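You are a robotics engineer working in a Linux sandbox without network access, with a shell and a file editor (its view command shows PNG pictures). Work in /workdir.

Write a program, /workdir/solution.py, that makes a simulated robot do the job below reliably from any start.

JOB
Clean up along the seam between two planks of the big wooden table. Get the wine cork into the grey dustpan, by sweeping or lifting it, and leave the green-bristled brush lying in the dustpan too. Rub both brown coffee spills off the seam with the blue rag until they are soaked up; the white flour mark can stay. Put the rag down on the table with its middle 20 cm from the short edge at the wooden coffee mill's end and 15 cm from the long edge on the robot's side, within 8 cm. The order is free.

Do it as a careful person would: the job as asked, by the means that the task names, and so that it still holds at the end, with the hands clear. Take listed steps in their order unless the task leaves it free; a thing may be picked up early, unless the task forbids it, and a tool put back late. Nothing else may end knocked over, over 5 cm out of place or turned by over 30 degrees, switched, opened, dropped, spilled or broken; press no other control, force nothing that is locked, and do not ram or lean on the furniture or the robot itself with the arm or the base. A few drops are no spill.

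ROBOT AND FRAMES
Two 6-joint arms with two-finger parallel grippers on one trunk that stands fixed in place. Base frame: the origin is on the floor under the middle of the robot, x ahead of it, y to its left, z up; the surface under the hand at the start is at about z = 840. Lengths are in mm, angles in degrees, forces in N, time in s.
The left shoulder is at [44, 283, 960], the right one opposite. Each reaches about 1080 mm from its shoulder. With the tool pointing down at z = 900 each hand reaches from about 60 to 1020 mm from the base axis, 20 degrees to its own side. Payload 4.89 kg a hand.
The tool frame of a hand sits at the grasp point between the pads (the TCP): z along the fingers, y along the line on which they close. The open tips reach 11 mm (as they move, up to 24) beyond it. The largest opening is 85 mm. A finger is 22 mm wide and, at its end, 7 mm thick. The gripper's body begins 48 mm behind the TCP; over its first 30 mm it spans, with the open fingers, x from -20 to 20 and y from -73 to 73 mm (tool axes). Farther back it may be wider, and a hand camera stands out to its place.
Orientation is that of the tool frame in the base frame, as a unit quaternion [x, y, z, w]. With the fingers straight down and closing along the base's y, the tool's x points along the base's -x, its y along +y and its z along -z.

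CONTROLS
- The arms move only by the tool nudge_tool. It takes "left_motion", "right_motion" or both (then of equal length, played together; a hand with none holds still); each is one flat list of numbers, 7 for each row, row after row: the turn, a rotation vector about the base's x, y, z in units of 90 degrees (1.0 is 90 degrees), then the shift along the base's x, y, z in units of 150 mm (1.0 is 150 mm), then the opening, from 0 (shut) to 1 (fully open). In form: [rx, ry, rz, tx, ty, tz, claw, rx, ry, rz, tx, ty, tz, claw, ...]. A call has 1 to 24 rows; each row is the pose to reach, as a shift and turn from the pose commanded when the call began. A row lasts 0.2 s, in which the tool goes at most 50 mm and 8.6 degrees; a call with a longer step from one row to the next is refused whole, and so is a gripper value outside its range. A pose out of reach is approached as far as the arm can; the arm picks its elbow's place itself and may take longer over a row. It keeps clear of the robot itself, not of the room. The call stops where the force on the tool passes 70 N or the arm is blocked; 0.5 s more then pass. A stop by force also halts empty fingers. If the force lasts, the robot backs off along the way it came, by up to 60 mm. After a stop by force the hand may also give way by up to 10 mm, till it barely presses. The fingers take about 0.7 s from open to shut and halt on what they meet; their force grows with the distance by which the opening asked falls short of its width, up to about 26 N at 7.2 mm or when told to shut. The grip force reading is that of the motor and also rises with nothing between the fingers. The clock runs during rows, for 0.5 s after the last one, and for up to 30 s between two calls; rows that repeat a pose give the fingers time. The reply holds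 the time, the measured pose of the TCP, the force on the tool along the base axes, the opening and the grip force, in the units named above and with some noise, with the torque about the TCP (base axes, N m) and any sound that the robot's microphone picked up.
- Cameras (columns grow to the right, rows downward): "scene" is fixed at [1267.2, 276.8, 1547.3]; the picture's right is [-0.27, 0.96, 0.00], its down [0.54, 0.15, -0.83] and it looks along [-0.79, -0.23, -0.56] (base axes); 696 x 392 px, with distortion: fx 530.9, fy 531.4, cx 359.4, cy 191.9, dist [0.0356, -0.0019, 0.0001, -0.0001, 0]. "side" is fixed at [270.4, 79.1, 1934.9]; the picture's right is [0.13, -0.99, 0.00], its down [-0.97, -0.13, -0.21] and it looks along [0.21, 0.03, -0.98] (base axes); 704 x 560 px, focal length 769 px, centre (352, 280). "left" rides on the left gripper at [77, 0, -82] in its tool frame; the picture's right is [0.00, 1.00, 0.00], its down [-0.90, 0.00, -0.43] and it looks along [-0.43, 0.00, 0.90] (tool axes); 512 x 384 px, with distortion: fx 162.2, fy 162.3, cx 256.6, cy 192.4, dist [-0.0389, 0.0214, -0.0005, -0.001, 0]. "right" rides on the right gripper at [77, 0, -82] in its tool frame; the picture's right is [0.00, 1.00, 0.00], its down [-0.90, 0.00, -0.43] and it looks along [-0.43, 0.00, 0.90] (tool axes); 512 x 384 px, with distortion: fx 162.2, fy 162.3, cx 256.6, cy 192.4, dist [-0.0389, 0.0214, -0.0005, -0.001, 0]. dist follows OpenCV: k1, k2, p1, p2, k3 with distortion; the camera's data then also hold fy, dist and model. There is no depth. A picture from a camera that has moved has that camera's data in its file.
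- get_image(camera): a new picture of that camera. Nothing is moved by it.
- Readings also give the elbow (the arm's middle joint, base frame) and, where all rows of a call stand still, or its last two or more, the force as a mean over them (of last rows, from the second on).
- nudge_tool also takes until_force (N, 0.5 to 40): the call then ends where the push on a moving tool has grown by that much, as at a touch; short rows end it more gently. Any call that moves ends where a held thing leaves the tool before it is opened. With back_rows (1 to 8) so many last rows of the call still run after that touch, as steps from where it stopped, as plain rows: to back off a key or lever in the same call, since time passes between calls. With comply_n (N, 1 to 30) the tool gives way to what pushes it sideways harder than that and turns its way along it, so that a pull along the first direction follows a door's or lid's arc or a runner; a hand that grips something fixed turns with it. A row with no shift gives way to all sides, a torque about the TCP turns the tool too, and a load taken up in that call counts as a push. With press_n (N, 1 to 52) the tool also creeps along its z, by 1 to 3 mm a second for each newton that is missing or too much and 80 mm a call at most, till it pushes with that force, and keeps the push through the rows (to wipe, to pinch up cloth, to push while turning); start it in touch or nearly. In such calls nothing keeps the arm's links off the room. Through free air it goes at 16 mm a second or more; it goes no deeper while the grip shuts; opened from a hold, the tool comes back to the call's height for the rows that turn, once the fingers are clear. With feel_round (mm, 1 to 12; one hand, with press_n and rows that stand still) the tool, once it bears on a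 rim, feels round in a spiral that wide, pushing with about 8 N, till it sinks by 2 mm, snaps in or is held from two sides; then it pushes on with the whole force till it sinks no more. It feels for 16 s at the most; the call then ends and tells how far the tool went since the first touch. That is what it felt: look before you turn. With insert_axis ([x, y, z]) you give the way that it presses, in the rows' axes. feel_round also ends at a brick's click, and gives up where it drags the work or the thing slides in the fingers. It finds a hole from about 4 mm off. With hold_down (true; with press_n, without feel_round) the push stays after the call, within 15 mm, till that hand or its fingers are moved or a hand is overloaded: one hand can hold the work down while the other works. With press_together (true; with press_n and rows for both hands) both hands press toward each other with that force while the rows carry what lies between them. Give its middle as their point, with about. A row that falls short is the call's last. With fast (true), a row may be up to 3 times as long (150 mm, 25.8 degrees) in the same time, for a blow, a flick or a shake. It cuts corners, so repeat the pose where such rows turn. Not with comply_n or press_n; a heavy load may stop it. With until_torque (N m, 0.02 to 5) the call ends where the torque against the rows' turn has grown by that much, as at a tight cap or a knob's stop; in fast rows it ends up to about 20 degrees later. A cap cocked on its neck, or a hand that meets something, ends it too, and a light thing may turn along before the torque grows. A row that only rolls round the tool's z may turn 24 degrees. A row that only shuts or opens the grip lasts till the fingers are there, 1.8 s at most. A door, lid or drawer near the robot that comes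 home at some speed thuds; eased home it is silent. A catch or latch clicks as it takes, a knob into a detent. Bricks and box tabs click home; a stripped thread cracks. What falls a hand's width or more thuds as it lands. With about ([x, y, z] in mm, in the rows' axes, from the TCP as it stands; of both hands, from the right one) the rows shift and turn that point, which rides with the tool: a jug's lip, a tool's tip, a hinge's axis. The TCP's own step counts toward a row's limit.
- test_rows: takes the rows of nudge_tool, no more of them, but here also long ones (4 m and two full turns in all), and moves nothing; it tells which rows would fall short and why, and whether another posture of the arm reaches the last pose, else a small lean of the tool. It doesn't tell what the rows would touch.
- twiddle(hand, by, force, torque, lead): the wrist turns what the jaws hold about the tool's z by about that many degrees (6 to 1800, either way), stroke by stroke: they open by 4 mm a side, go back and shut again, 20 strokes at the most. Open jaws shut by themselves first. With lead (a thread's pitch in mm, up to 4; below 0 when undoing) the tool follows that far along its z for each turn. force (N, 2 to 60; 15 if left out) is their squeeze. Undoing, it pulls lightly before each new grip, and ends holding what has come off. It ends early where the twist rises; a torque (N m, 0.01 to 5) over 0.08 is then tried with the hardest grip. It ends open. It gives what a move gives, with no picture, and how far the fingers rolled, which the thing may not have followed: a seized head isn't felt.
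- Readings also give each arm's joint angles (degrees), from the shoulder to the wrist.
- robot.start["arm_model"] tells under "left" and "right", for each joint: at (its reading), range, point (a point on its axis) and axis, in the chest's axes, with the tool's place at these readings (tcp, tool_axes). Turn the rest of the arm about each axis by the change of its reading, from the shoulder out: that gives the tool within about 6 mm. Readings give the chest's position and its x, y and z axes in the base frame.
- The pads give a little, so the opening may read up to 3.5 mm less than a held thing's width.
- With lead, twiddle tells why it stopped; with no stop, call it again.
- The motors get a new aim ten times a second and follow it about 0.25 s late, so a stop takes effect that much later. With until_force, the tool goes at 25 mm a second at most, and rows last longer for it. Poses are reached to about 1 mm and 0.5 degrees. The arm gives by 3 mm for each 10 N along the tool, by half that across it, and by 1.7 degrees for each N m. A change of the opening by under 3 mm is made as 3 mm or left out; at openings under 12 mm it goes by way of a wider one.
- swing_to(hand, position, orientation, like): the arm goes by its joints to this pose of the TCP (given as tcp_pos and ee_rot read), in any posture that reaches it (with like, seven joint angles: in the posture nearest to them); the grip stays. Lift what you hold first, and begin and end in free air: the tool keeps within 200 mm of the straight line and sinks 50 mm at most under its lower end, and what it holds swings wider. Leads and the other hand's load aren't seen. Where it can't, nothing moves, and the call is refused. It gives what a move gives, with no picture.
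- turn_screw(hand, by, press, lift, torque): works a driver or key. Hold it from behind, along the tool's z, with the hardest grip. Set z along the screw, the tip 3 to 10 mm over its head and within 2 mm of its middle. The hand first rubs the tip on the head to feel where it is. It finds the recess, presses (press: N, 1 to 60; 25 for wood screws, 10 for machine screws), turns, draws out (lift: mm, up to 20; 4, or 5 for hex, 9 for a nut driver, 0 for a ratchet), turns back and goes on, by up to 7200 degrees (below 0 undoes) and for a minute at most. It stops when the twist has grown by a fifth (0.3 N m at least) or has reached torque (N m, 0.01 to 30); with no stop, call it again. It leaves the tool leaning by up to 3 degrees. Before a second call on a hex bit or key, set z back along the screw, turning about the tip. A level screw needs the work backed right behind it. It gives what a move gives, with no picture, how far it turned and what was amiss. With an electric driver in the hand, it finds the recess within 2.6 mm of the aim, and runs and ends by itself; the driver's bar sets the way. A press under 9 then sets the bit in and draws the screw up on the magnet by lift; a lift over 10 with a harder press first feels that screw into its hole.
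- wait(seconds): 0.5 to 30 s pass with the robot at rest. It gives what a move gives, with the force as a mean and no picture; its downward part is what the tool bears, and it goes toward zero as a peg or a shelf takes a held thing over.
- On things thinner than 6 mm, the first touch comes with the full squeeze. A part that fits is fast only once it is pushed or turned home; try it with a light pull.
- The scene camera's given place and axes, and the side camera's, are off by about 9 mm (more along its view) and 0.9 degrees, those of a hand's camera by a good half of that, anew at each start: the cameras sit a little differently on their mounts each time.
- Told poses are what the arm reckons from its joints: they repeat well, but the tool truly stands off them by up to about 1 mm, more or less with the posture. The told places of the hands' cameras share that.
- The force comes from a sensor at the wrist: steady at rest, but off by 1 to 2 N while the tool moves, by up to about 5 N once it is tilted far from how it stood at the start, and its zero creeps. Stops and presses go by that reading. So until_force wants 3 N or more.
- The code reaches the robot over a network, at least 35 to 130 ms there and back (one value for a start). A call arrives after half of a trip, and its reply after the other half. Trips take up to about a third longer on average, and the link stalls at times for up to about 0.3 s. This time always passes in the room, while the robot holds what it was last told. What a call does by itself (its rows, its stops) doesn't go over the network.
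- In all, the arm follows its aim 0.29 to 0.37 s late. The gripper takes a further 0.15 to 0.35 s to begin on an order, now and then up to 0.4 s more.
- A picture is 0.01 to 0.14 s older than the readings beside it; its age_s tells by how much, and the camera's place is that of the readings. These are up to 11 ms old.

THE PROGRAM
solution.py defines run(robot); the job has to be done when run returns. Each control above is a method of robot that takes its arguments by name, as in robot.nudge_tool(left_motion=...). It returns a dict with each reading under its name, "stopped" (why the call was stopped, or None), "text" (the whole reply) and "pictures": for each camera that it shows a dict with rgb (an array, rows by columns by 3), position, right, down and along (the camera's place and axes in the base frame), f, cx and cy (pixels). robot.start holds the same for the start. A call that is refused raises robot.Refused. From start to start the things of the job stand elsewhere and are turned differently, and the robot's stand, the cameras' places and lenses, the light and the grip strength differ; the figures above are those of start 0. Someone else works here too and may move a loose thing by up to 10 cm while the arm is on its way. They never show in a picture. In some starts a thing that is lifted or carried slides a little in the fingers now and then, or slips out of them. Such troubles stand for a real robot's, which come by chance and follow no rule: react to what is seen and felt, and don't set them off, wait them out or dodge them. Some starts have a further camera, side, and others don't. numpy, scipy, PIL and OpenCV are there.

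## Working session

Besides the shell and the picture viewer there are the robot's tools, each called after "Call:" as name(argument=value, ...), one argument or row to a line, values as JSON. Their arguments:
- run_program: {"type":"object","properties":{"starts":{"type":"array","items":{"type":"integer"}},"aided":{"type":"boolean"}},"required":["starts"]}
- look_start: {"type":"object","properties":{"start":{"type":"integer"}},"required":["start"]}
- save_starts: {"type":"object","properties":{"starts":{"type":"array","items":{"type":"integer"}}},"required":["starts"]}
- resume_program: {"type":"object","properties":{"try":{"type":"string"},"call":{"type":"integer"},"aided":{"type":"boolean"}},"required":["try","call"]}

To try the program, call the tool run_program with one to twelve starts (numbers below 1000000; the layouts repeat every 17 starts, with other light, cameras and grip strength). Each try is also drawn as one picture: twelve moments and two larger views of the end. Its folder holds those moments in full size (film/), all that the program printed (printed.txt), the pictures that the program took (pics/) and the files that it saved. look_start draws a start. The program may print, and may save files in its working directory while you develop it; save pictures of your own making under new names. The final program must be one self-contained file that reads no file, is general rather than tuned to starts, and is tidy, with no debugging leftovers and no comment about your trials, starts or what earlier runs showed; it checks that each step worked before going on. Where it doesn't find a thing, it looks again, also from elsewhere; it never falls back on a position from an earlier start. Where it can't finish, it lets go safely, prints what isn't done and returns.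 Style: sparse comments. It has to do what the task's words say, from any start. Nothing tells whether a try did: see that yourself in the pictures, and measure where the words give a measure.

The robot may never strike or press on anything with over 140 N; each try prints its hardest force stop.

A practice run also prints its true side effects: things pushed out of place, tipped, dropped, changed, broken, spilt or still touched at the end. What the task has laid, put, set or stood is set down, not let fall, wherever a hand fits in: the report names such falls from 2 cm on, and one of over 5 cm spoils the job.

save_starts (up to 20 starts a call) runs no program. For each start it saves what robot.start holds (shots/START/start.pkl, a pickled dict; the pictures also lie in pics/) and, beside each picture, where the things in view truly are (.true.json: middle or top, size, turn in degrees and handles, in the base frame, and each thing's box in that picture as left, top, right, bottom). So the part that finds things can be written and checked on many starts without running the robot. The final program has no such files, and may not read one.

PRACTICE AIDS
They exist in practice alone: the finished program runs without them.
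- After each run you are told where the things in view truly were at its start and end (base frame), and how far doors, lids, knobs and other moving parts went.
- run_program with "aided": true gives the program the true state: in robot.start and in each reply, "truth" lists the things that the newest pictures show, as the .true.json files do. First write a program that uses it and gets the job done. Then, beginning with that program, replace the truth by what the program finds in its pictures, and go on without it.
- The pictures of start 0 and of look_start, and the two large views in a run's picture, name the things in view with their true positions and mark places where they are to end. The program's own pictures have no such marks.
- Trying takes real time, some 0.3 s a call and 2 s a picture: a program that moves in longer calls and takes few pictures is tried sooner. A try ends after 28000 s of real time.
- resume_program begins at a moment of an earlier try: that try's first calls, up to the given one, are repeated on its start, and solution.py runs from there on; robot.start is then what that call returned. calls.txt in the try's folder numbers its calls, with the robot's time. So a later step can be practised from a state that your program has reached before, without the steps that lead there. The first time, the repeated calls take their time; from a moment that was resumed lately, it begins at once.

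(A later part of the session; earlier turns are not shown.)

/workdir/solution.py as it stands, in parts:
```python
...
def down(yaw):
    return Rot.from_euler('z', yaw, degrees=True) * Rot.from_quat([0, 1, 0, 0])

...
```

View /workdir/dev/o.png

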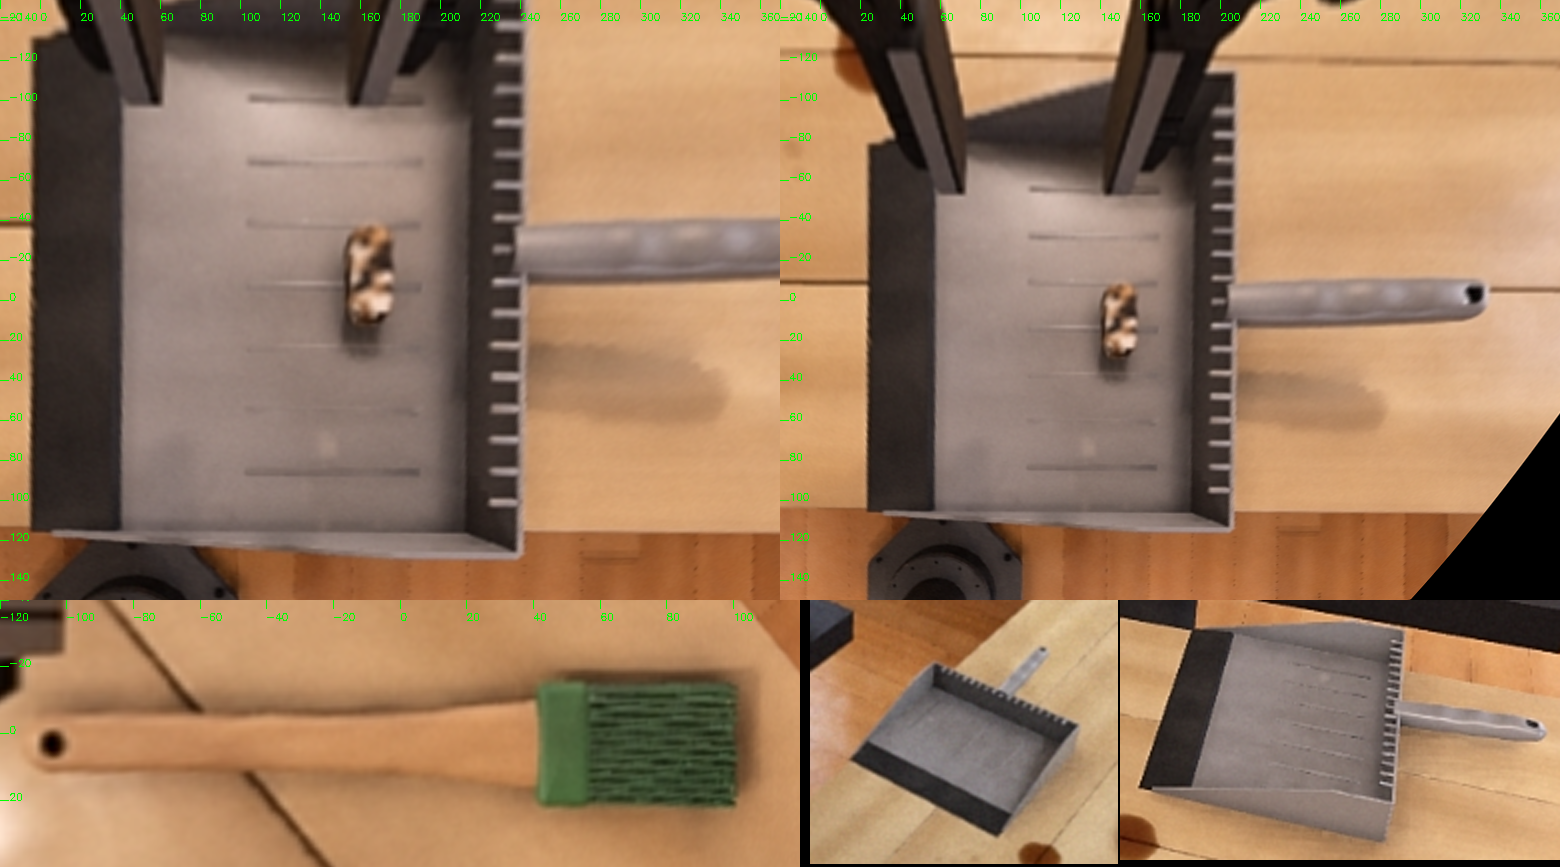

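```bash
cd /workdir; cat > dev/p_head.py <<'E'
"""Cork and brush into the dustpan, coffee rubbed off the seam, rag put down.

Poses on the table are (x, y, yaw) in the base frame, in mm and degrees.
"""
import cv2
import numpy as np
from scipy.spatial.transform import Rotation

TABLE = 840.0


def unit(angle):
    return np.array([np.cos(np.radians(angle)), np.sin(np.radians(angle))])


def wrap(angle, period=360.0):
    return (angle + period / 2) % period - period / 2


def to_base(pose, points):
    points = np.asarray(points, float)
    return pose[:2] + points[..., :1] * unit(pose[2]) + points[..., 1:2] * unit(pose[2] + 90)


def to_local(pose, points):
    offset = np.asarray(points, float)[..., :2] - pose[:2]
    return np.stack([offset @ unit(pose[2]), offset @ unit(pose[2] + 90)], -1)


def apart(a, b):
    return float(np.hypot(a[0] - b[0], a[1] - b[1]))


def grid(a, b):
    return np.stack(np.meshgrid(a, b, indexing='ij'), -1).reshape(-1, 2).astype(float)

E
cat > dev/p_arm.py <<'E'

# ---------------------------------------------------------------- arms

class Trouble(Exception):
    """A move did not end as planned."""


def tip_length(width):
    """How far the fingertips reach beyond the TCP at this opening."""
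    return np.sqrt(57.2 ** 2 - (width / 2 - 5) ** 2) - 32.2


class Arm:
    """One hand, kept pointing down; it leans outward only to gain reach."""
    SIDE_STEP, WRIST, HAND, STRETCH = 133.0, 100.0, 242.0, 800.0

    def __init__(self, robot, side, readings):
        self.robot, self.side, self.readings = robot, side, readings
        self.sign = 1 if side == 'left' else -1
        self.mount = np.add(robot.start['chest position'], robot.start['arm_model'][side]['point'][0])
        self.opening = min(self.width, 85.0)

    def read(self, name):
        return self.readings[f'{self.side}_{name}']

    @property
    def pos(self):
        return np.array(self.read('tcp_pos'), float)

    @property
    def width(self):
        return self.read('grip_width')

    @property
    def yaw(self):
        """Turn about the vertical, not wrapped; the camera lies toward yaw + 180."""
        joints = self.read('joint angles')
        rough = self.sign * (joints[6] - joints[0])
        x, y, _, _ = self.read('ee_rot')
        return rough + wrap(-2 * np.degrees(np.arctan2(x, y)) - rough)

    def plane(self, pos):
        """Heading of the arm's plane, and the distance along it, for a TCP place."""
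        dx, dy = pos[0] - self.mount[0], pos[1] - self.mount[1]
        out = np.sqrt(max(dx * dx + dy * dy - self.SIDE_STEP ** 2, 1.0))
        return np.degrees(np.arctan2(dy, dx) + self.sign * np.arctan2(self.SIDE_STEP, out)), out

    def lean(self, pos):
        tilt = np.radians(np.arange(0, 40, 0.25))
        out = self.plane(pos)[1] - self.WRIST * np.cos(tilt) - self.HAND * np.sin(tilt)
        up = pos[2] - self.mount[2] + self.HAND * np.cos(tilt) - self.WRIST * np.sin(tilt)
        fits = np.flatnonzero(np.hypot(out, up) <= self.STRETCH)
        return float(np.degrees(tilt[fits[0]])) if len(fits) else 40.0

    def attitude(self, pos, yaw, lean=None):
        lean = self.lean(pos) if lean is None else lean
        tilt = Rotation.from_rotvec(np.append(unit(self.plane(pos)[0] - 90) * lean, 0), degrees=True)
        return tilt * Rotation.from_euler('z', yaw, degrees=True) * Rotation.from_quat([0, 1, 0, 0])

    def yaws(self, pos, yaw, period):
        """The turns equal to yaw by that period which the wrist allows there, nearest first."""
        heading = self.plane(pos)[0]
        found = [yaw + k * period for k in range(-5, 6) if abs(yaw + k * period - heading) <= 170]
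        return sorted(found, key=lambda y: abs(y - self.yaw))

    def play(self, poses, **options):
        start, turned = self.pos, Rotation.from_quat(self.read('ee_rot'))
        rows = []
        for pos, attitude in poses:
            turn = (attitude * turned.inv()).as_rotvec(degrees=True)
            rows += [*(turn / 90), *((pos - start) / 150), self.opening / 85]
        reply = self.robot.nudge_tool(**{f'{self.side}_motion': [float(v) for v in rows]}, **options)
        self.readings.update(reply)
        debug_move(self, reply, options)  #DEBUG
        return reply['stopped']

    def move(self, pos, yaw=None, step=40.0):
        pos = np.array(pos, float)
        yaw = self.yaw if yaw is None else yaw
        while True:
            start, first = self.pos, self.yaw
            turn = abs(yaw - first) + abs(self.lean(pos) - self.lean(start))
            count = int(max(np.linalg.norm(pos - start) / step, turn / 6.5)) + 1
            shares = list(np.arange(1, count + 1) / count)
            if count > 1:
                shares = [0.4 / count] + [s - 0.5 / count for s in shares[1:]] + [1.0]
                shares.insert(1, 0.9 / count)
            poses, last = [], Rotation.from_quat(self.read('ee_rot'))
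            for share in shares:
                at = start + (pos - start) * share
                attitude = self.attitude(at, first + (yaw - first) * share)
                way = attitude * last.inv()
                parts = int(np.degrees(way.magnitude()) / 8) + 1
                poses += [(at, way ** (k / parts) * last) for k in range(1, parts + 1)]
                last = attitude
            stopped = self.play(poses[:22])
            if stopped:
                raise Trouble(stopped)
            if len(poses) <= 22:
                break
        if np.linalg.norm(self.pos - pos) > 15:
            raise Trouble(f'the {self.side} hand fell short')

    def rise(self, height):
        if self.pos[2] < TABLE + height - 3:
            self.move([*self.pos[:2], TABLE + height])

    def grip(self, opening, rows=2, **options):
        self.opening = opening
        return self.play([(self.pos, Rotation.from_quat(self.read('ee_rot')))] * rows, **options)

    def touch(self, lowest):
        """Go down till something is felt; tells whether it was."""
        start, attitude = self.pos, Rotation.from_quat(self.read('ee_rot'))
        depth = max(start[2] - lowest, 1.0)
        count = int(min(depth / 3 + 1, 24))
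        stopped = self.play([(start - [0, 0, depth * k / count], attitude) for k in range(1, count + 1)],
                            until_force=4)
        if stopped and 'as was asked' not in stopped:
            raise Trouble(stopped)
        return bool(stopped)

E
cat > dev/p_truth.py <<'E'

import json
class View:
    count = 0
    def __init__(self, reply, camera):
        self.T = {t['name']: t for t in reply['truth']}
def tpose(view, name):
    t = view.T.get(name)
    return None if t is None else np.array([*t['centre'][:2], t.get('yaw', 0)])
def find_cork(view, near=None, **k): return tpose(view, 'cork')
def find_brush(view, near=None, **k): return tpose(view, 'pastry brush')
def find_rag(view, near=None, **k): return tpose(view, 'blue rag')
def find_pan(view, near=None):
    p = tpose(view, 'dustpan')
    return None if p is None else np.array([*(p[:2] + 171.5 * unit(p[2])), p[2] + 180])
E
cat > dev/p_debug.py <<'E'

import pickle
NPIC = [0]
def debug_move(arm, reply, options):
    print(f"  t={reply['time']:.1f} {arm.side[0]} {arm.read('tcp_pos')} yaw={arm.yaw:.0f} F={arm.read('wrist_force')} w={arm.width} g={arm.read('grasp_force')} {options or ''} {(reply['stopped'] or '')[:110]}")
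    extra = [l for l in reply['text'].splitlines() if 'sound' in l or 'hear' in l or 'thud' in l]
    if extra: print('   SOUND', extra)
def debug_look(reply, camera, tag, readings):
    NPIC[0] += 1
    pic = dict(reply['pictures'][camera])
    pic['rgb'] = cv2.imencode('.png', pic['rgb'])[1]
    keep = {k: v for k, v in readings.items() if k not in ('pictures', 'text', 'truth')}
    pickle.dump(dict(pic=pic, truth=reply.get('truth'), tag=tag, camera=camera, readings=keep), open(f'v{NPIC[0]:03d}_{tag}.pkl', 'wb'))
    if reply.get('truth'):
        print(f'  look {NPIC[0]} {tag}', [(t['name'][-5:], t['centre'], t.get('yaw'), t.get('tilt')) for t in reply['truth'] if t['name'] in ('cork', 'dustpan', 'pastry brush', 'blue rag')])
    else: print(f'  look {NPIC[0]} {tag}')
E
cat > dev/p_job0.py <<'E'

CORK_BODY = np.array([[a, 0, 11] for a in (-12, 0, 12)], float)
BRUSH_BODY = np.array([[a, 0, 9] for a in range(-95, 41, 15)] + [[a, b, 7] for a in (50, 73, 97) for b in (-11, 11)], float)
THINGS = {'cork': dict(body=CORK_BODY, find=find_cork, width=21, period=180),
          'brush': dict(body=BRUSH_BODY, find=find_brush, width=18, period=360)}

def wall_room(points):
    return np.minimum(203 - points[..., 0], 119 - 0.035 * points[..., 0] - abs(points[..., 1]))

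def choose_spots(kind, other):
    body = THINGS[kind]['body']
    if kind == 'cork':
        poses = [(a, b, 0) for a in (165, 150, 120, 90) for b in (-48, -35, 35, 48)]
    else:
        poses = [(a, b, t) for a in (110, 117, 125) for b in (-6, 0, 6) for t in (45, 55, 62, 118, 125, 135, -45, -55, -62, -118, -125, -135)]
    rated = []
    for pose in np.array(poses, float):
        at = to_base(pose, body[:, :2])
        room = min((wall_room(at) - body[:, 2]).min(), (at[:, 0] - body[:, 2]).min() - 22)
        fingers = to_base(pose, [[0, -20], [0, 20]])
        if other is not None:
            mine = np.vstack([np.c_[at, body[:, 2]], np.c_[fingers, [14, 14]]])
            gaps = np.linalg.norm(mine[:, None, :2] - other[None, :, :2], axis=-1) - mine[:, None, 2] - other[None, :, 2]
            room = min(room, gaps.min())
        rated.append((room, pose))
    if kind == 'cork' and other is None:
        return [np.array([165., 48, 0]), np.array([165., -48, 0])]
    best = max(r for r, _ in rated)
    return [p for r, p in rated if r >= best - 2]

class Job:
    def __init__(self, robot):
        self.robot = robot
        self.readings = dict(robot.start)
        self.left, self.right = (Arm(robot, s, self.readings) for s in ('left', 'right'))
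        self.seen = {}
    def look(self, camera, tag):
        reply = self.robot.get_image(camera=camera)
        debug_look(reply, camera, tag, self.readings)
        return View(reply, camera)
    def park(self, arm):
        arm.rise(200)
        arm.move([470, arm.sign * 580, TABLE + 340], 0)
    def survey(self, arm):
        arm.rise(200)
        arm.move([620, arm.sign * 40, TABLE + 340], 0)
        view = self.look(arm.side, 'survey')
        for k, f in (('cork', find_cork), ('brush', find_brush), ('pan', find_pan), ('rag', find_rag)):
            p = f(view)
            if p is not None: self.seen[k] = p
        return view
    def pick(self, arm, kind):
        thing, pose = THINGS[kind], self.seen[kind]
        arm.opening = 55
        stage = 0
        for _ in range(10):
            yaw = (arm.yaws(pose, pose[2] + 180, thing['period']) or arm.yaws(pose, pose[2], 360))[0]
            if stage == 2:
                arm.move([*pose[:2], TABLE + 34], yaw)
                arm.touch(TABLE + 8)
            else:
                if stage == 0: arm.rise(140)
                arm.move([*pose[:2], TABLE + (140, 62)[stage]], yaw)
            seen = thing['find'](self.look(arm.side, f'{kind}{stage}'), pose)
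            if seen is None:
                if stage == 0: return False
                stage = 0; continue
            moved, pose = apart(seen, pose) + abs(wrap(seen[2] - pose[2], 180)), seen
            if moved > 20: print('MOVED', kind, stage, moved); stage = 0
            elif stage == 2: break
            else: stage += 1
        else: return False
        ground = arm.pos[2] - tip_length(arm.width)
        print('ground', ground)
        arm.move([*arm.pos[:2], ground + 26.5])
        arm.grip(0)
        arm.move(arm.pos + [0, 0, 32], step=15)
        return arm.width > 10
    def put(self, arm, kind):
        thing = THINGS[kind]
        z = arm.pos[2]
        self.look(arm.side, f'{kind}held')
        pan = self.seen['pan']
        okind = 'cork' if kind == 'brush' else 'brush'
        other = None
        if okind in self.placed:
            b = THINGS[okind]['body']
            other = np.c_[to_local(pan, to_base(self.seen[okind], b[:, :2])), b[:, 2]]
        options = [(y, s) for s in choose_spots(kind, other) for y in arm.yaws(to_base(pan, s[:2]), pan[2] + s[2] + 180, thing['period'])[:1]]
        yaw, spot = min(options, key=lambda o: abs(o[0] - arm.yaw))
        print('spot', spot, yaw)
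        for i, a in enumerate((-70, spot[0])):
            for _ in range(3):
                arm.move([*to_base(pan, [a, spot[1]]), z], yaw, step=30)
                new = find_pan(self.look(arm.side, f'{kind}put{i}'), pan)
                if new is None or apart(new, pan) < 8: break
                print('MOVED pan', new, pan)
                yaw += wrap(new[2] - pan[2]); self.seen['pan'] = pan = new
        arm.touch(TABLE + 20)
        arm.grip(38)
        arm.rise(160)
        self.seen[kind] = thing['find'](self.look(arm.side, f'{kind}done'))
        self.placed.add(kind)
    def pinch(self, arm):
        arm.rise(200); arm.opening = 68
        for i, h in enumerate((220, 90)):
            for _ in range(3):
                rag = self.seen['rag']
                arm.move([*rag[:2], TABLE + h], 0)
                self.seen['rag'] = find_rag(self.look(arm.side, f'rag{i}'))
                if apart(rag, self.seen['rag']) < 15: break
                print('MOVED rag')
        arm.move([*rag[:2], TABLE + 45], 0)
        arm.touch(TABLE + 5)
        self.look(arm.side, 'rag2')
        arm.grip(0, rows=6, press_n=8)
        arm.rise(180)
        self.look(arm.side, 'ragheld')
    def rub(self, arm, c):
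        arm.move([*c, TABLE + 180], 0)
        arm.move([*c, TABLE + 50], 0)
        arm.touch(TABLE + 15)
        lines = np.linspace(-33, 33, 6)
        pts = [(l, s * (-1) ** i) for i, l in enumerate(lines) for s in np.linspace(-40, 40, 5)]
        pts += [(-s * (-1) ** i, -l) for i, l in enumerate(lines * 1.2) for s in np.linspace(-33, 33, 4)]
        pts = [(-15, -20)] + pts + [(0, 0)]
        lean = max(arm.lean([*(c + p), TABLE + 28]) for p in np.array(pts))
        print('lean', lean)
        for i in range(0, len(pts), 20):
            stopped = arm.play([(np.array([*(c + p), arm.pos[2]]), arm.attitude([*(c + p), arm.pos[2]], 0)) for p in np.array(pts[i:i + 20])], press_n=10)
            if stopped: raise Trouble(stopped)
        arm.rise(180)
        arm.move([c[0] + 40, c[1] - 95, TABLE + 180], 0)
        self.look(arm.side, 'residue')

def run(robot):
    job = Job(robot); job.placed = set()
    L, R = job.left, job.right
    job.park(R)
    job.survey(L)
    rag0 = job.seen['rag']
    for kind in ('cork', 'brush'):
        for k in range(4):
            try:
                if job.pick(L, kind):
                    job.put(L, kind); break
            except Trouble as e: print('TROUBLE', e)
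            L.grip(55); job.survey(L)
    job.park(L)
    job.survey(R)
    off = rag0[:2] - [767, -258]
    todo = [off + [680, -85], off + [680, 140]]
    for k in range(4):
        try:
            job.pinch(R)
            while todo:
                job.rub(R, todo[0]); todo.pop(0)
            g = off + [530, -180]
            R.move([*g, TABLE + 180], 0); R.move([*g, TABLE + 55], 0); R.touch(TABLE + 15); R.move(R.pos + [0, 0, 5]); R.grip(60); R.rise(220)
            job.look('right', 'ragdone')
            break
        except Trouble as e: print('TROUBLE', e)
        R.grip(68); job.survey(R)
    job.survey(R); job.look('scene', 'scene')
E
cat dev/p_head.py dev/p_debug.py dev/p_truth.py dev/p_arm.py dev/p_job0.py > solution.py
```

```text
(no output)
```

Call:
run_program(
  starts=[0,9,11],
  aided=true,
)

```text
start 0: the program crashed; ended at 92 s after 60 calls; force stops 0; side effects: table rag is still touched; picture: runs/004_start0/film.png
truly, at the start (base frame, mm): cork middle [596.0, 2.0, 850.0], turned -165.0 degrees; dustpan middle [500.0, 308.0, 872.0], turned -90.0 degrees; pastry brush middle [499.0, -146.0, 846.0], turned -139.0 degrees; blue rag middle [767.0, -258.0, 841.0], its own corners [[880.0, -347.0, 841.0], [858.0, -151.0, 841.0], [661.0, -172.0, 841.0], [683.0, -368.0, 841.0]], 100% lying open; preparing table top [830.0, 680.0, 840.0], turned 90.0 degrees; walnut middle [802.0, 252.0, 857.0], turned -166.0 degrees
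truly, at the end (base frame, mm): cork middle [453.0, 301.0, 854.0], turned -90.0 degrees; dustpan middle [500.0, 308.0, 872.0], turned -90.0 degrees; pastry brush middle [506.0, 253.0, 850.0], turned -145.0 degrees; blue rag middle [690.0, -89.0, 848.0], its own corners [[761.0, -66.0, 841.0], [774.0, -54.0, 841.0], [650.0, -7.0, 841.0], [635.0, -138.0, 845.0]], 38% lying open; preparing table top [830.0, 680.0, 840.0], turned 90.0 degrees; dry crust middle [946.0, 34.0, 855.0], turned -58.0 degrees; bean jug middle [954.0, -272.0, 896.0], turned -70.0 degrees; crust dish middle [970.0, 50.0, 852.0], turned 90.0 degrees; dry crust middle [990.0, 36.0, 855.0], turned 61.0 degrees; dry crust middle [970.0, 77.0, 855.0], turned -180.0 degrees; walnut middle [802.0, 252.0, 857.0], turned -166.0 degrees; walnut middle [845.0, 261.0, 859.0], turned -31.0 degrees; nut bowl middle [830.0, 270.0, 859.0], turned 90.0 degrees; walnut middle [830.0, 303.0, 857.0], turned 86.0 degrees
truly, parts that move: coffee mill drawer slides from 0 (shut) to 70 (open) mm: 0 at the start, 0 to 0 on the way, 0 at the end
8.0, 841.0], None, None)]
  t=67.3 r [767.1, -258.4, 929.5] yaw=0 F=[-0.4, 0.7, 0.9] w=68.0 g=0.1  
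  look 18 rag1 [('cork', [453.0, 301.0, 854.0], -90.0, 0), ('stpan', [500.0, 308.0, 872.0], -90.0, 0), ('brush', [506.0, 253.0, 850.0], -145.0, 3), ('e rag', [767.0, -258.0, 841.0], None, None)]
  t=68.9 r [766.8, -257.8, 884.5] yaw=-0 F=[-0.2, 0.6, 0.0] w=68.0 g=0.1  
  t=71.9 r [767.1, -257.4, 858.7] yaw=0 F=[-0.7, 0.3, 1.8] w=68.5 g=0.6 {'until_force': 4} stopped in row 12 (right hand): the force on the tool changed by as much as was asked; the commanded pose now 
  look 19 rag2 [('cork', [453.0, 301.0, 854.0], -90.0, 0), ('stpan', [500.0, 308.0, 872.0], -90.0, 0), ('brush', [506.0, 253.0, 850.0], -145.0, 3), ('e rag', [767.0, -258.0, 841.0], None, None)]
  t=78.7 r [767.9, -257.9, 866.1] yaw=-0 F=[0.3, 1.1, 9.0] w=3.6 g=5.3 {'press_n': 8} 
  t=80.6 r [766.5, -257.7, 1015.7] yaw=-0 F=[0.6, 0.5, -0.8] w=3.1 g=4.0  
  look 20 ragheld [('cork', [453.0, 301.0, 854.0], -90.0, 0), ('stpan', [500.0, 308.0, 872.0], -90.0, 0), ('brush', [506.0, 253.0, 850.0], -145.0, 3), ('e rag', [774.0, -254.0, 959.0], None, None)]
  t=82.8 r [680.6, -85.1, 1020.0] yaw=-0 F=[-0.4, -0.2, -0.4] w=3.1 g=4.3  
  t=84.7 r [679.6, -85.5, 890.1] yaw=-0 F=[0.0, 0.2, 0.2] w=3.1 g=4.5  
  t=87.2 r [679.8, -85.2, 868.8] yaw=0 F=[0.3, 0.9, 2.3] w=3.1 g=4.5 {'until_force': 4} stopped in row 10 (right hand): the force on the tool changed by as much as was asked; the commanded pose now 
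lean 0.0
  t=92.0 r [686.8, -103.1, 867.3] yaw=0 F=[0.4, 5.0, 10.2] w=3.1 g=3.6 {'press_n': 10} 
Traceback (most recent call last):
  File "solution.py", line 346, in run
    job.rub(R, todo[0]); todo.pop(0)
    ~~~~~~~^^^^^^^^^^^^
  File "solution.py", line 319, in rub
    stopped = arm.play([(np.array([*(c + p), arm.pos[2]]), arm.attitude([*(c + p), arm.pos[2]], 0)) for p in np.array(pts[i:i + 20])], press_n=10)
  File "solution.py", line 139, in play
    reply = self.robot.nudge_tool(**{f'{self.side}_motion': [float(v) for v in rows]}, **options)
Refused: row 12 steps farther than a row can; nothing moved

start 9: the program crashed; ended at 101 s after 61 calls; force stops 0; side effects: table rag is still touched; picture: runs/004_start9/film.png
truly, at the start (base frame, mm): cork middle [494.0, 13.0, 850.0], turned 124.0 degrees; dustpan middle [474.0, 270.0, 872.0], turned -117.0 degrees; pastry brush middle [450.0, -198.0, 846.0], turned -89.0 degrees; blue rag middle [717.0, -308.0, 841.0], its own corners [[830.0, -397.0, 841.0], [808.0, -201.0, 841.0], [611.0, -222.0, 841.0], [633.0, -418.0, 841.0]], 100% lying open; preparing table top [780.0, 630.0, 840.0], turned 90.0 degrees; walnut middle [752.0, 202.0, 857.0], turned -166.0 degrees; nut bowl middle [780.0, 220.0, 859.0], turned 90.0 degrees; walnut middle [780.0, 253.0, 857.0], turned 86.0 degrees; walnut middle [795.0, 211.0, 859.0], turned -31.0 degrees
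truly, at the end (base frame, mm): cork middle [428.0, 285.0, 854.0], turned 63.0 degrees; dustpan middle [474.0, 270.0, 872.0], turned -117.0 degrees; pastry brush middle [455.0, 218.0, 850.0], turned -173.0 degrees; blue rag middle [637.0, -147.0, 851.0], its own corners [[709.0, -148.0, 845.0], [691.0, -136.0, 841.0], [587.0, -106.0, 846.0], [561.0, -178.0, 844.0]], 33% lying open; preparing table top [780.0, 630.0, 840.0], turned 90.0 degrees; dry crust middle [896.0, -16.0, 855.0], turned -58.0 degrees; bean jug middle [904.0, -322.0, 896.0], turned -70.0 degrees; crust dish middle [920.0, 0.0, 852.0], turned 90.0 degrees; dry crust middle [940.0, -14.0, 855.0], turned 61.0 degrees; dry crust middle [920.0, 27.0, 855.0], turned -180.0 degrees; walnut middle [752.0, 202.0, 857.0], turned -166.0 degrees; walnut middle [795.0, 211.0, 859.0], turned -31.0 degrees; nut bowl middle [780.0, 220.0, 859.0], turned 90.0 degrees; orange half middle [750.0, 575.0, 871.0], turned 90.0 degrees; walnut middle [780.0, 253.0, 857.0], turned 86.0 degrees; orange half middle [750.0, 485.0, 871.0], turned 90.0 degrees
truly, parts that move: coffee mill crank turns from 0 (shut) to 360 (open) degrees: 0 at the start, 0 to 0 on the way, 0 at the end; coffee mill drawer slides from 0 (shut) to 70 (open) mm: 0 at the start, 0 to 0 on the way, 0 at the end
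1.0], None, None)]
  t=75.8 r [717.5, -308.2, 929.8] yaw=0 F=[0.3, -0.6, 1.0] w=68.0 g=0.1  
  look 18 rag1 [('cork', [428.0, 285.0, 854.0], 63.0, 0), ('stpan', [474.0, 270.0, 872.0], -117.0, 0), ('brush', [455.0, 218.0, 850.0], -173.0, 2), ('e rag', [717.0, -308.0, 841.0], None, None)]
  t=77.4 r [716.8, -307.9, 885.3] yaw=0 F=[0.3, -0.2, 0.9] w=68.5 g=0.1  
  t=80.5 r [716.6, -307.9, 857.7] yaw=0 F=[-0.1, -0.1, 2.1] w=68.5 g=0.2 {'until_force': 4} stopped in row 12 (right hand): the force on the tool changed by as much as was asked; the commanded pose now 
  look 19 rag2 [('cork', [428.0, 285.0, 854.0], 63.0, 0), ('stpan', [474.0, 270.0, 872.0], -117.0, 0), ('brush', [455.0, 218.0, 850.0], -173.0, 2), ('e rag', [717.0, -308.0, 841.0], None, None)]
  t=86.8 r [717.5, -307.7, 864.8] yaw=0 F=[0.2, 1.4, 8.2] w=2.8 g=30.4 {'press_n': 8} 
  t=88.7 r [716.7, -308.2, 1016.9] yaw=0 F=[-0.2, 0.0, 0.3] w=2.8 g=29.9  
  look 20 ragheld [('cork', [428.0, 285.0, 854.0], 63.0, 0), ('stpan', [474.0, 270.0, 872.0], -117.0, 0), ('brush', [455.0, 218.0, 850.0], -173.0, 2), ('e rag', [719.0, -303.0, 962.0], None, None)]
  t=90.9 r [629.6, -135.2, 1020.0] yaw=0 F=[0.7, -0.2, 0.3] w=2.8 g=29.8  
  t=92.9 r [630.4, -134.5, 889.3] yaw=-0 F=[0.3, 0.3, 0.2] w=2.8 g=29.3  
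  t=95.7 r [631.0, -134.5, 867.6] yaw=-0 F=[0.6, -0.4, 2.5] w=2.8 g=29.5 {'until_force': 4} stopped in row 10 (right hand): the force on the tool changed by as much as was asked; the commanded pose now 
lean 0.0
  t=100.4 r [636.6, -153.7, 866.3] yaw=0 F=[0.1, 3.7, 10.7] w=2.8 g=30.2 {'press_n': 10} 
Traceback (most recent call last):
  File "solution.py", line 346, in run
    job.rub(R, todo[0]); todo.pop(0)
    ~~~~~~~^^^^^^^^^^^^
  File "solution.py", line 319, in rub
    stopped = arm.play([(np.array([*(c + p), arm.pos[2]]), arm.attitude([*(c + p), arm.pos[2]], 0)) for p in np.array(pts[i:i + 20])], press_n=10)
  File "solution.py", line 139, in play
    reply = self.robot.nudge_tool(**{f'{self.side}_motion': [float(v) for v in rows]}, **options)
Refused: row 12 steps farther than a row can; nothing moved

start 11: the program crashed; ended at 93 s after 61 calls; force stops 0; side effects: table rag is still touched; picture: runs/004_start11/film.png
truly, at the start (base frame, mm): cork middle [663.0, -100.0, 850.0], turned -6.0 degrees; dustpan middle [550.0, 358.0, 872.0], turned -90.0 degrees; pastry brush middle [590.0, -239.0, 846.0], turned -8.0 degrees; blue rag middle [817.0, -208.0, 841.0], its own corners [[930.0, -297.0, 841.0], [908.0, -101.0, 841.0], [711.0, -122.0, 841.0], [733.0, -318.0, 841.0]], 100% lying open; preparing table top [880.0, 730.0, 840.0], turned 90.0 degrees
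truly, at the end (base frame, mm): cork middle [502.0, 351.0, 854.0], turned -90.0 degrees; dustpan middle [550.0, 358.0, 872.0], turned -90.0 degrees; pastry brush middle [550.0, 297.0, 849.0], turned 34.0 degrees; blue rag middle [743.0, -38.0, 850.0], its own corners [[794.0, -9.0, 841.0], [800.0, -12.0, 841.0], [701.0, 29.0, 850.0], [691.0, -84.0, 845.0]], 38% lying open; dry crust middle [996.0, 84.0, 855.0], turned -58.0 degrees; bean jug middle [1004.0, -222.0, 896.0], turned -70.0 degrees; crust dish middle [1020.0, 100.0, 852.0], turned 90.0 degrees; dry crust middle [1040.0, 86.0, 855.0], turned 61.0 degrees; dry crust middle [1020.0, 127.0, 855.0], turned -180.0 degrees; walnut middle [852.0, 302.0, 857.0], turned -166.0 degrees; walnut middle [895.0, 311.0, 859.0], turned -31.0 degrees; nut bowl middle [880.0, 320.0, 859.0], turned 90.0 degrees; walnut middle [880.0, 353.0, 857.0], turned 86.0 degrees
truly, parts that move: coffee mill drawer slides from 0 (shut) to 70 (open) mm: 0 at the start, 0 to 0 on the way, 0 at the end
0, -208.0, 841.0], None, None)]
  t=71.6 r [817.5, -208.3, 930.0] yaw=0 F=[0.0, 0.2, 0.2] w=68.3 g=0.0  
  look 18 rag1 [('cork', [502.0, 351.0, 854.0], -90.0, 0), ('stpan', [550.0, 358.0, 872.0], -90.0, 0), ('brush', [550.0, 297.0, 849.0], 34.0, 0), ('e rag', [817.0, -208.0, 841.0], None, None)]
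  t=73.1 r [816.5, -207.6, 885.3] yaw=0 F=[0.3, 0.2, 0.5] w=68.3 g=0.1  
  t=76.1 r [816.8, -207.2, 857.6] yaw=0 F=[-0.2, 0.0, 1.1] w=68.3 g=0.9 {'until_force': 4} stopped in row 12 (right hand): the force on the tool changed by as much as was asked; the commanded pose now 
  look 19 rag2 [('cork', [502.0, 351.0, 854.0], -90.0, 0), ('stpan', [550.0, 358.0, 872.0], -90.0, 0), ('brush', [550.0, 297.0, 849.0], 34.0, 0), ('e rag', [817.0, -208.0, 841.0], None, None)]
  t=80.2 r [817.4, -207.7, 864.9] yaw=0 F=[-1.0, -0.1, 8.2] w=2.4 g=38.7 {'press_n': 8} 
  t=82.0 r [816.6, -207.4, 1016.3] yaw=0 F=[0.6, 0.1, -0.6] w=2.4 g=38.9  
  look 20 ragheld [('cork', [502.0, 351.0, 854.0], -90.0, 0), ('stpan', [550.0, 358.0, 872.0], -90.0, 0), ('brush', [550.0, 297.0, 849.0], 34.0, 0), ('e rag', [821.0, -206.0, 960.0], None, None)]
  t=84.2 r [729.4, -34.9, 1019.8] yaw=0 F=[0.2, 0.1, -0.3] w=2.4 g=38.5  
  t=86.0 r [730.1, -35.5, 890.1] yaw=0 F=[0.1, 0.2, 0.3] w=2.4 g=39.1  
  t=88.7 r [730.8, -35.1, 866.7] yaw=0 F=[-0.4, -0.1, 1.7] w=2.4 g=38.9 {'until_force': 4} stopped in row 11 (right hand): the force on the tool changed by as much as was asked; the commanded pose now 
lean 0.0
  t=93.4 r [737.0, -53.1, 866.0] yaw=-0 F=[0.1, 4.7, 9.1] w=2.4 g=39.1 {'press_n': 10} 
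Traceback (most recent call last):
  File "solution.py", line 346, in run
    job.rub(R, todo[0]); todo.pop(0)
    ~~~~~~~^^^^^^^^^^^^
  File "solution.py", line 319, in rub
    stopped = arm.play([(np.array([*(c + p), arm.pos[2]]), arm.attitude([*(c + p), arm.pos[2]], 0)) for p in np.array(pts[i:i + 20])], press_n=10)
  File "solution.py", line 139, in play
    reply = self.robot.nudge_tool(**{f'{self.side}_motion': [float(v) for v in rows]}, **options)
Refused: row 12 steps farther than a row can; nothing moved
```

```bash
cd /workdir; python3 - <<'E'
s=open('dev/p_job0.py').read()
s=s.replace("""        pts = [(-15, -20)] + pts + [(0, 0)]
""","""        pts = np.array([(0, 0)] + pts + [(0, 0)], float)
        pts = [a + (b - a) * k / n for a, b in zip(pts, pts[1:]) for n in [int(apart(a, b) / 26) + 1] for k in range(1, n + 1)]
""")
open('dev/p_job0.py','w').write(s)
s=open('dev/p_debug.py').read()
s=s.replace("NPIC = [0]\n","""NPIC = [0]
def dbg(*a):
    with open('log.txt', 'a') as f: f.write(' '.join(str(x) for x in a) + '\\n')
""").replace('print(','dbg(')
open('dev/p_debug.py','w').write(s)
E
sed -i "s/print('ground'/dbg('ground'/; s/print('spot'/dbg('spot'/; s/print('lean'/dbg('lean'/" dev/p_job0.py
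cat dev/p_head.py dev/p_debug.py dev/p_truth.py dev/p_arm.py dev/p_job0.py > solution.py; ls runs/004_start0 | head -30; head -50 runs/004_start0/printed.txt | cut -c1-190
```

```text
calls.txt
film
film.png
pics
printed.txt
solution.py
v001_survey.pkl
v002_cork0.pkl
v003_cork1.pkl
v004_cork2.pkl
v005_corkheld.pkl
v006_corkput0.pkl
v007_corkput1.pkl
v008_corkdone.pkl
v009_brush0.pkl
v010_brush1.pkl
v011_brush2.pkl
v012_brushheld.pkl
v013_brushput0.pkl
v014_brushput1.pkl
v015_brushdone.pkl
v016_survey.pkl
v017_rag0.pkl
v018_rag1.pkl
v019_rag2.pkl
v020_ragheld.pkl
  t=3.1 r [469.9, -580.2, 1179.6] yaw=-0 F=[0.1, 1.0, -0.1] w=85.3 g=0.0  
  t=5.5 l [620.0, 40.1, 1180.1] yaw=-0 F=[0.2, 0.1, 0.1] w=85.3 g=0.2  
  look 1 survey [('cork', [596.0, 2.0, 850.0], -165.0, 0), ('stpan', [500.0, 308.0, 872.0], -90.0, 0), ('brush', [499.0, -146.0, 846.0], -139.0, 0), ('e rag', [767.0, -258.0, 841.0], None, N
  t=7.8 l [596.3, 2.1, 979.5] yaw=15 F=[0.2, 0.3, 0.0] w=55.2 g=0.1  
  look 2 cork0 [('cork', [596.0, 2.0, 850.0], -165.0, 0), ('stpan', [500.0, 308.0, 872.0], -90.0, 0), ('brush', [499.0, -146.0, 846.0], -139.0, 0), ('e rag', [767.0, -258.0, 841.0], None, No
  t=9.4 l [595.9, 1.8, 902.4] yaw=15 F=[0.4, 0.1, 0.0] w=55.2 g=0.1  
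  look 3 cork1 [('cork', [596.0, 2.0, 850.0], -165.0, 0), ('stpan', [500.0, 308.0, 872.0], -90.0, 0), ('brush', [499.0, -146.0, 846.0], -139.0, 0), ('e rag', [767.0, -258.0, 841.0], None, No
  t=10.4 l [596.0, 1.9, 873.8] yaw=15 F=[0.2, -0.3, 0.1] w=55.2 g=0.0  
  t=12.5 l [596.2, 1.9, 859.4] yaw=15 F=[-0.1, -0.1, 1.2] w=55.2 g=0.6 {'until_force': 4} stopped in row 8 (left hand): the force on the tool changed by as much as was asked; the commanded p
  look 4 cork2 [('cork', [596.0, 2.0, 850.0], -165.0, 0), ('stpan', [500.0, 308.0, 872.0], -90.0, 0), ('brush', [499.0, -146.0, 846.0], -139.0, 0), ('e rag', [767.0, -258.0, 841.0], None, No
ground 839.0540201347429
  t=13.5 l [596.1, 1.7, 865.4] yaw=15 F=[0.1, -0.1, -0.7] w=55.2 g=0.0  
  t=15.2 l [596.1, 1.7, 865.5] yaw=15 F=[0.1, -0.3, -0.3] w=20.8 g=25.7  
  t=16.9 l [596.0, 1.7, 897.3] yaw=15 F=[0.4, 0.0, 0.0] w=20.8 g=25.9  
  look 5 corkheld [('cork', [596.0, 2.0, 883.0], -165.0, 1), ('stpan', [500.0, 308.0, 872.0], -90.0, 0), ('brush', [499.0, -146.0, 846.0], -139.0, 0), ('e rag', [767.0, -258.0, 841.0], None,
spot [165.  48.   0.] 90.0
  t=20.5 l [451.7, 66.7, 897.2] yaw=90 F=[0.1, -0.5, -0.5] w=20.8 g=25.3  
  look 6 corkput0 [('cork', [452.0, 67.0, 882.0], -90.0, 0), ('stpan', [500.0, 308.0, 872.0], -90.0, 0), ('brush', [499.0, -146.0, 846.0], -139.0, 0), ('e rag', [767.0, -258.0, 841.0], None,
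  t=23.3 l [452.2, 301.6, 897.9] yaw=90 F=[-0.3, -1.0, -0.2] w=20.8 g=26.4  
  look 7 corkput1 [('cork', [452.0, 301.0, 882.0], -90.0, 0), ('stpan', [500.0, 308.0, 872.0], -90.0, 0), ('brush', [499.0, -146.0, 846.0], -139.0, 0), ('e rag', [767.0, -258.0, 841.0], None
  t=26.3 l [452.9, 301.4, 869.5] yaw=90 F=[-0.1, -0.7, 1.0] w=20.8 g=25.5 {'until_force': 4} stopped in row 12 (left hand): the force on the tool changed by as much as was asked; the command
  t=27.8 l [452.9, 301.5, 869.5] yaw=90 F=[-0.3, -0.4, 0.4] w=38.0 g=0.1  
  t=29.8 l [452.2, 301.5, 999.8] yaw=90 F=[0.1, -0.1, -0.6] w=38.0 g=0.0  
  look 8 corkdone [('cork', [453.0, 301.0, 854.0], -90.0, 0), ('stpan', [500.0, 308.0, 872.0], -90.0, 0), ('brush', [499.0, -146.0, 846.0], -139.0, 0), ('e rag', [767.0, -258.0, 841.0], None
  t=33.4 l [498.7, -145.7, 979.8] yaw=41 F=[0.1, 0.0, -0.1] w=54.8 g=0.0  
  look 9 brush0 [('cork', [453.0, 301.0, 854.0], -90.0, 0), ('stpan', [500.0, 308.0, 872.0], -90.0, 0), ('brush', [499.0, -146.0, 846.0], -139.0, 0), ('e rag', [767.0, -258.0, 841.0], None, 
  t=34.9 l [499.2, -145.9, 901.9] yaw=41 F=[-0.3, -0.3, 0.2] w=54.8 g=0.1  
  look 10 brush1 [('cork', [453.0, 301.0, 854.0], -90.0, 0), ('stpan', [500.0, 308.0, 872.0], -90.0, 0), ('brush', [499.0, -146.0, 846.0], -139.0, 0), ('e rag', [767.0, -258.0, 841.0], None,
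  t=35.9 l [499.2, -145.9, 874.2] yaw=41 F=[0.0, -0.5, 0.2] w=54.8 g=0.1  
  t=38.0 l [499.1, -146.1, 859.2] yaw=41 F=[0.0, 0.0, 0.6] w=54.8 g=0.1 {'until_force': 4} stopped in row 8 (left hand): the force on the tool changed by as much as was asked; the commanded 
  look 11 brush2 [('cork', [453.0, 301.0, 854.0], -90.0, 0), ('stpan', [500.0, 308.0, 872.0], -90.0, 0), ('brush', [499.0, -146.0, 846.0], -139.0, 0), ('e rag', [767.0, -258.0, 841.0], None,
ground 838.768450526324
  t=39.0 l [499.1, -145.9, 865.0] yaw=41 F=[0.2, -0.3, 0.1] w=54.8 g=0.2  
  t=40.7 l [499.1, -145.9, 865.0] yaw=41 F=[-0.1, -0.4, -0.3] w=20.4 g=25.5  
  t=42.4 l [499.4, -146.0, 897.2] yaw=41 F=[0.0, -0.4, -0.8] w=20.4 g=25.7  
  look 12 brushheld [('cork', [453.0, 301.0, 854.0], -90.0, 0), ('stpan', [500.0, 308.0, 872.0], -90.0, 0), ('brush', [499.0, -146.0, 878.0], -139.0, 0), ('e rag', [767.0, -258.0, 841.0], No
spot [117.  -6. 125.] 35.0
  t=45.2 l [505.5, 66.7, 897.3] yaw=35 F=[-0.1, -0.9, -0.7] w=20.4 g=25.6  
  look 13 brushput0 [('cork', [453.0, 301.0, 854.0], -90.0, 0), ('stpan', [500.0, 308.0, 872.0], -90.0, 0), ('brush', [505.0, 66.0, 878.0], -145.0, 0), ('e rag', [767.0, -258.0, 841.0], None
  t=47.8 l [506.1, 252.8, 897.1] yaw=35 F=[0.0, -0.8, -0.1] w=20.4 g=26.0  
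  look 14 brushput1 [('cork', [453.0, 301.0, 854.0], -90.0, 0), ('stpan', [500.0, 308.0, 872.0], -90.0, 0), ('brush', [506.0, 253.0, 877.0], -145.0, 0), ('e rag', [767.0, -258.0, 841.0], Non
  t=50.8 l [506.6, 252.9, 870.0] yaw=35 F=[-0.3, 0.1, 1.1] w=20.4 g=25.4 {'until_force': 4} stopped in row 12 (left hand): the force on the tool changed by as much as was asked; the commande
  t=52.5 l [506.6, 252.8, 870.0] yaw=35 F=[0.1, -0.6, 0.4] w=38.4 g=0.0  
  t=54.4 l [506.4, 252.7, 1000.1] yaw=35 F=[-0.1, -0.5, -0.4] w=38.4 g=0.0  
  look 15 brushdone [('cork', [453.0, 301.0, 854.0], -90.0, 0), ('stpan', [500.0, 308.0, 872.0], -90.0, 0), ('brush', [506.0, 253.0, 850.0], -145.0, 3), ('e rag', [767.0, -258.0, 841.0], Non
  t=55.4 l [506.3, 252.7, 1040.5] yaw=35 F=[-0.6, -0.7, -0.7] w=38.4 g=0.1  
  t=58.5 l [469.7, 580.8, 1179.3] yaw=-0 F=[0.2, -1.0, 0.0] w=38.4 g=0.0  
  t=62.6 r [619.7, -39.7, 1179.7] yaw=-0 F=[-0.1, 0.6, 0.3] w=85.3 g=0.0  
  look 16 survey [('cork', [453.0, 301.0, 854.0], -90.0, 0), ('stpan', [500.0, 308.0, 872.0], -90.0, 0), ('brush', [506.0, 253.0, 850.0], -145.0, 3), ('e rag', [767.0, -258.0, 841.0], None, 
  t=65.3 r [767.4, -258.0, 1060.8] yaw=0 F=[-0.4, 1.2, 0.4] w=68.5 g=0.1  
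```

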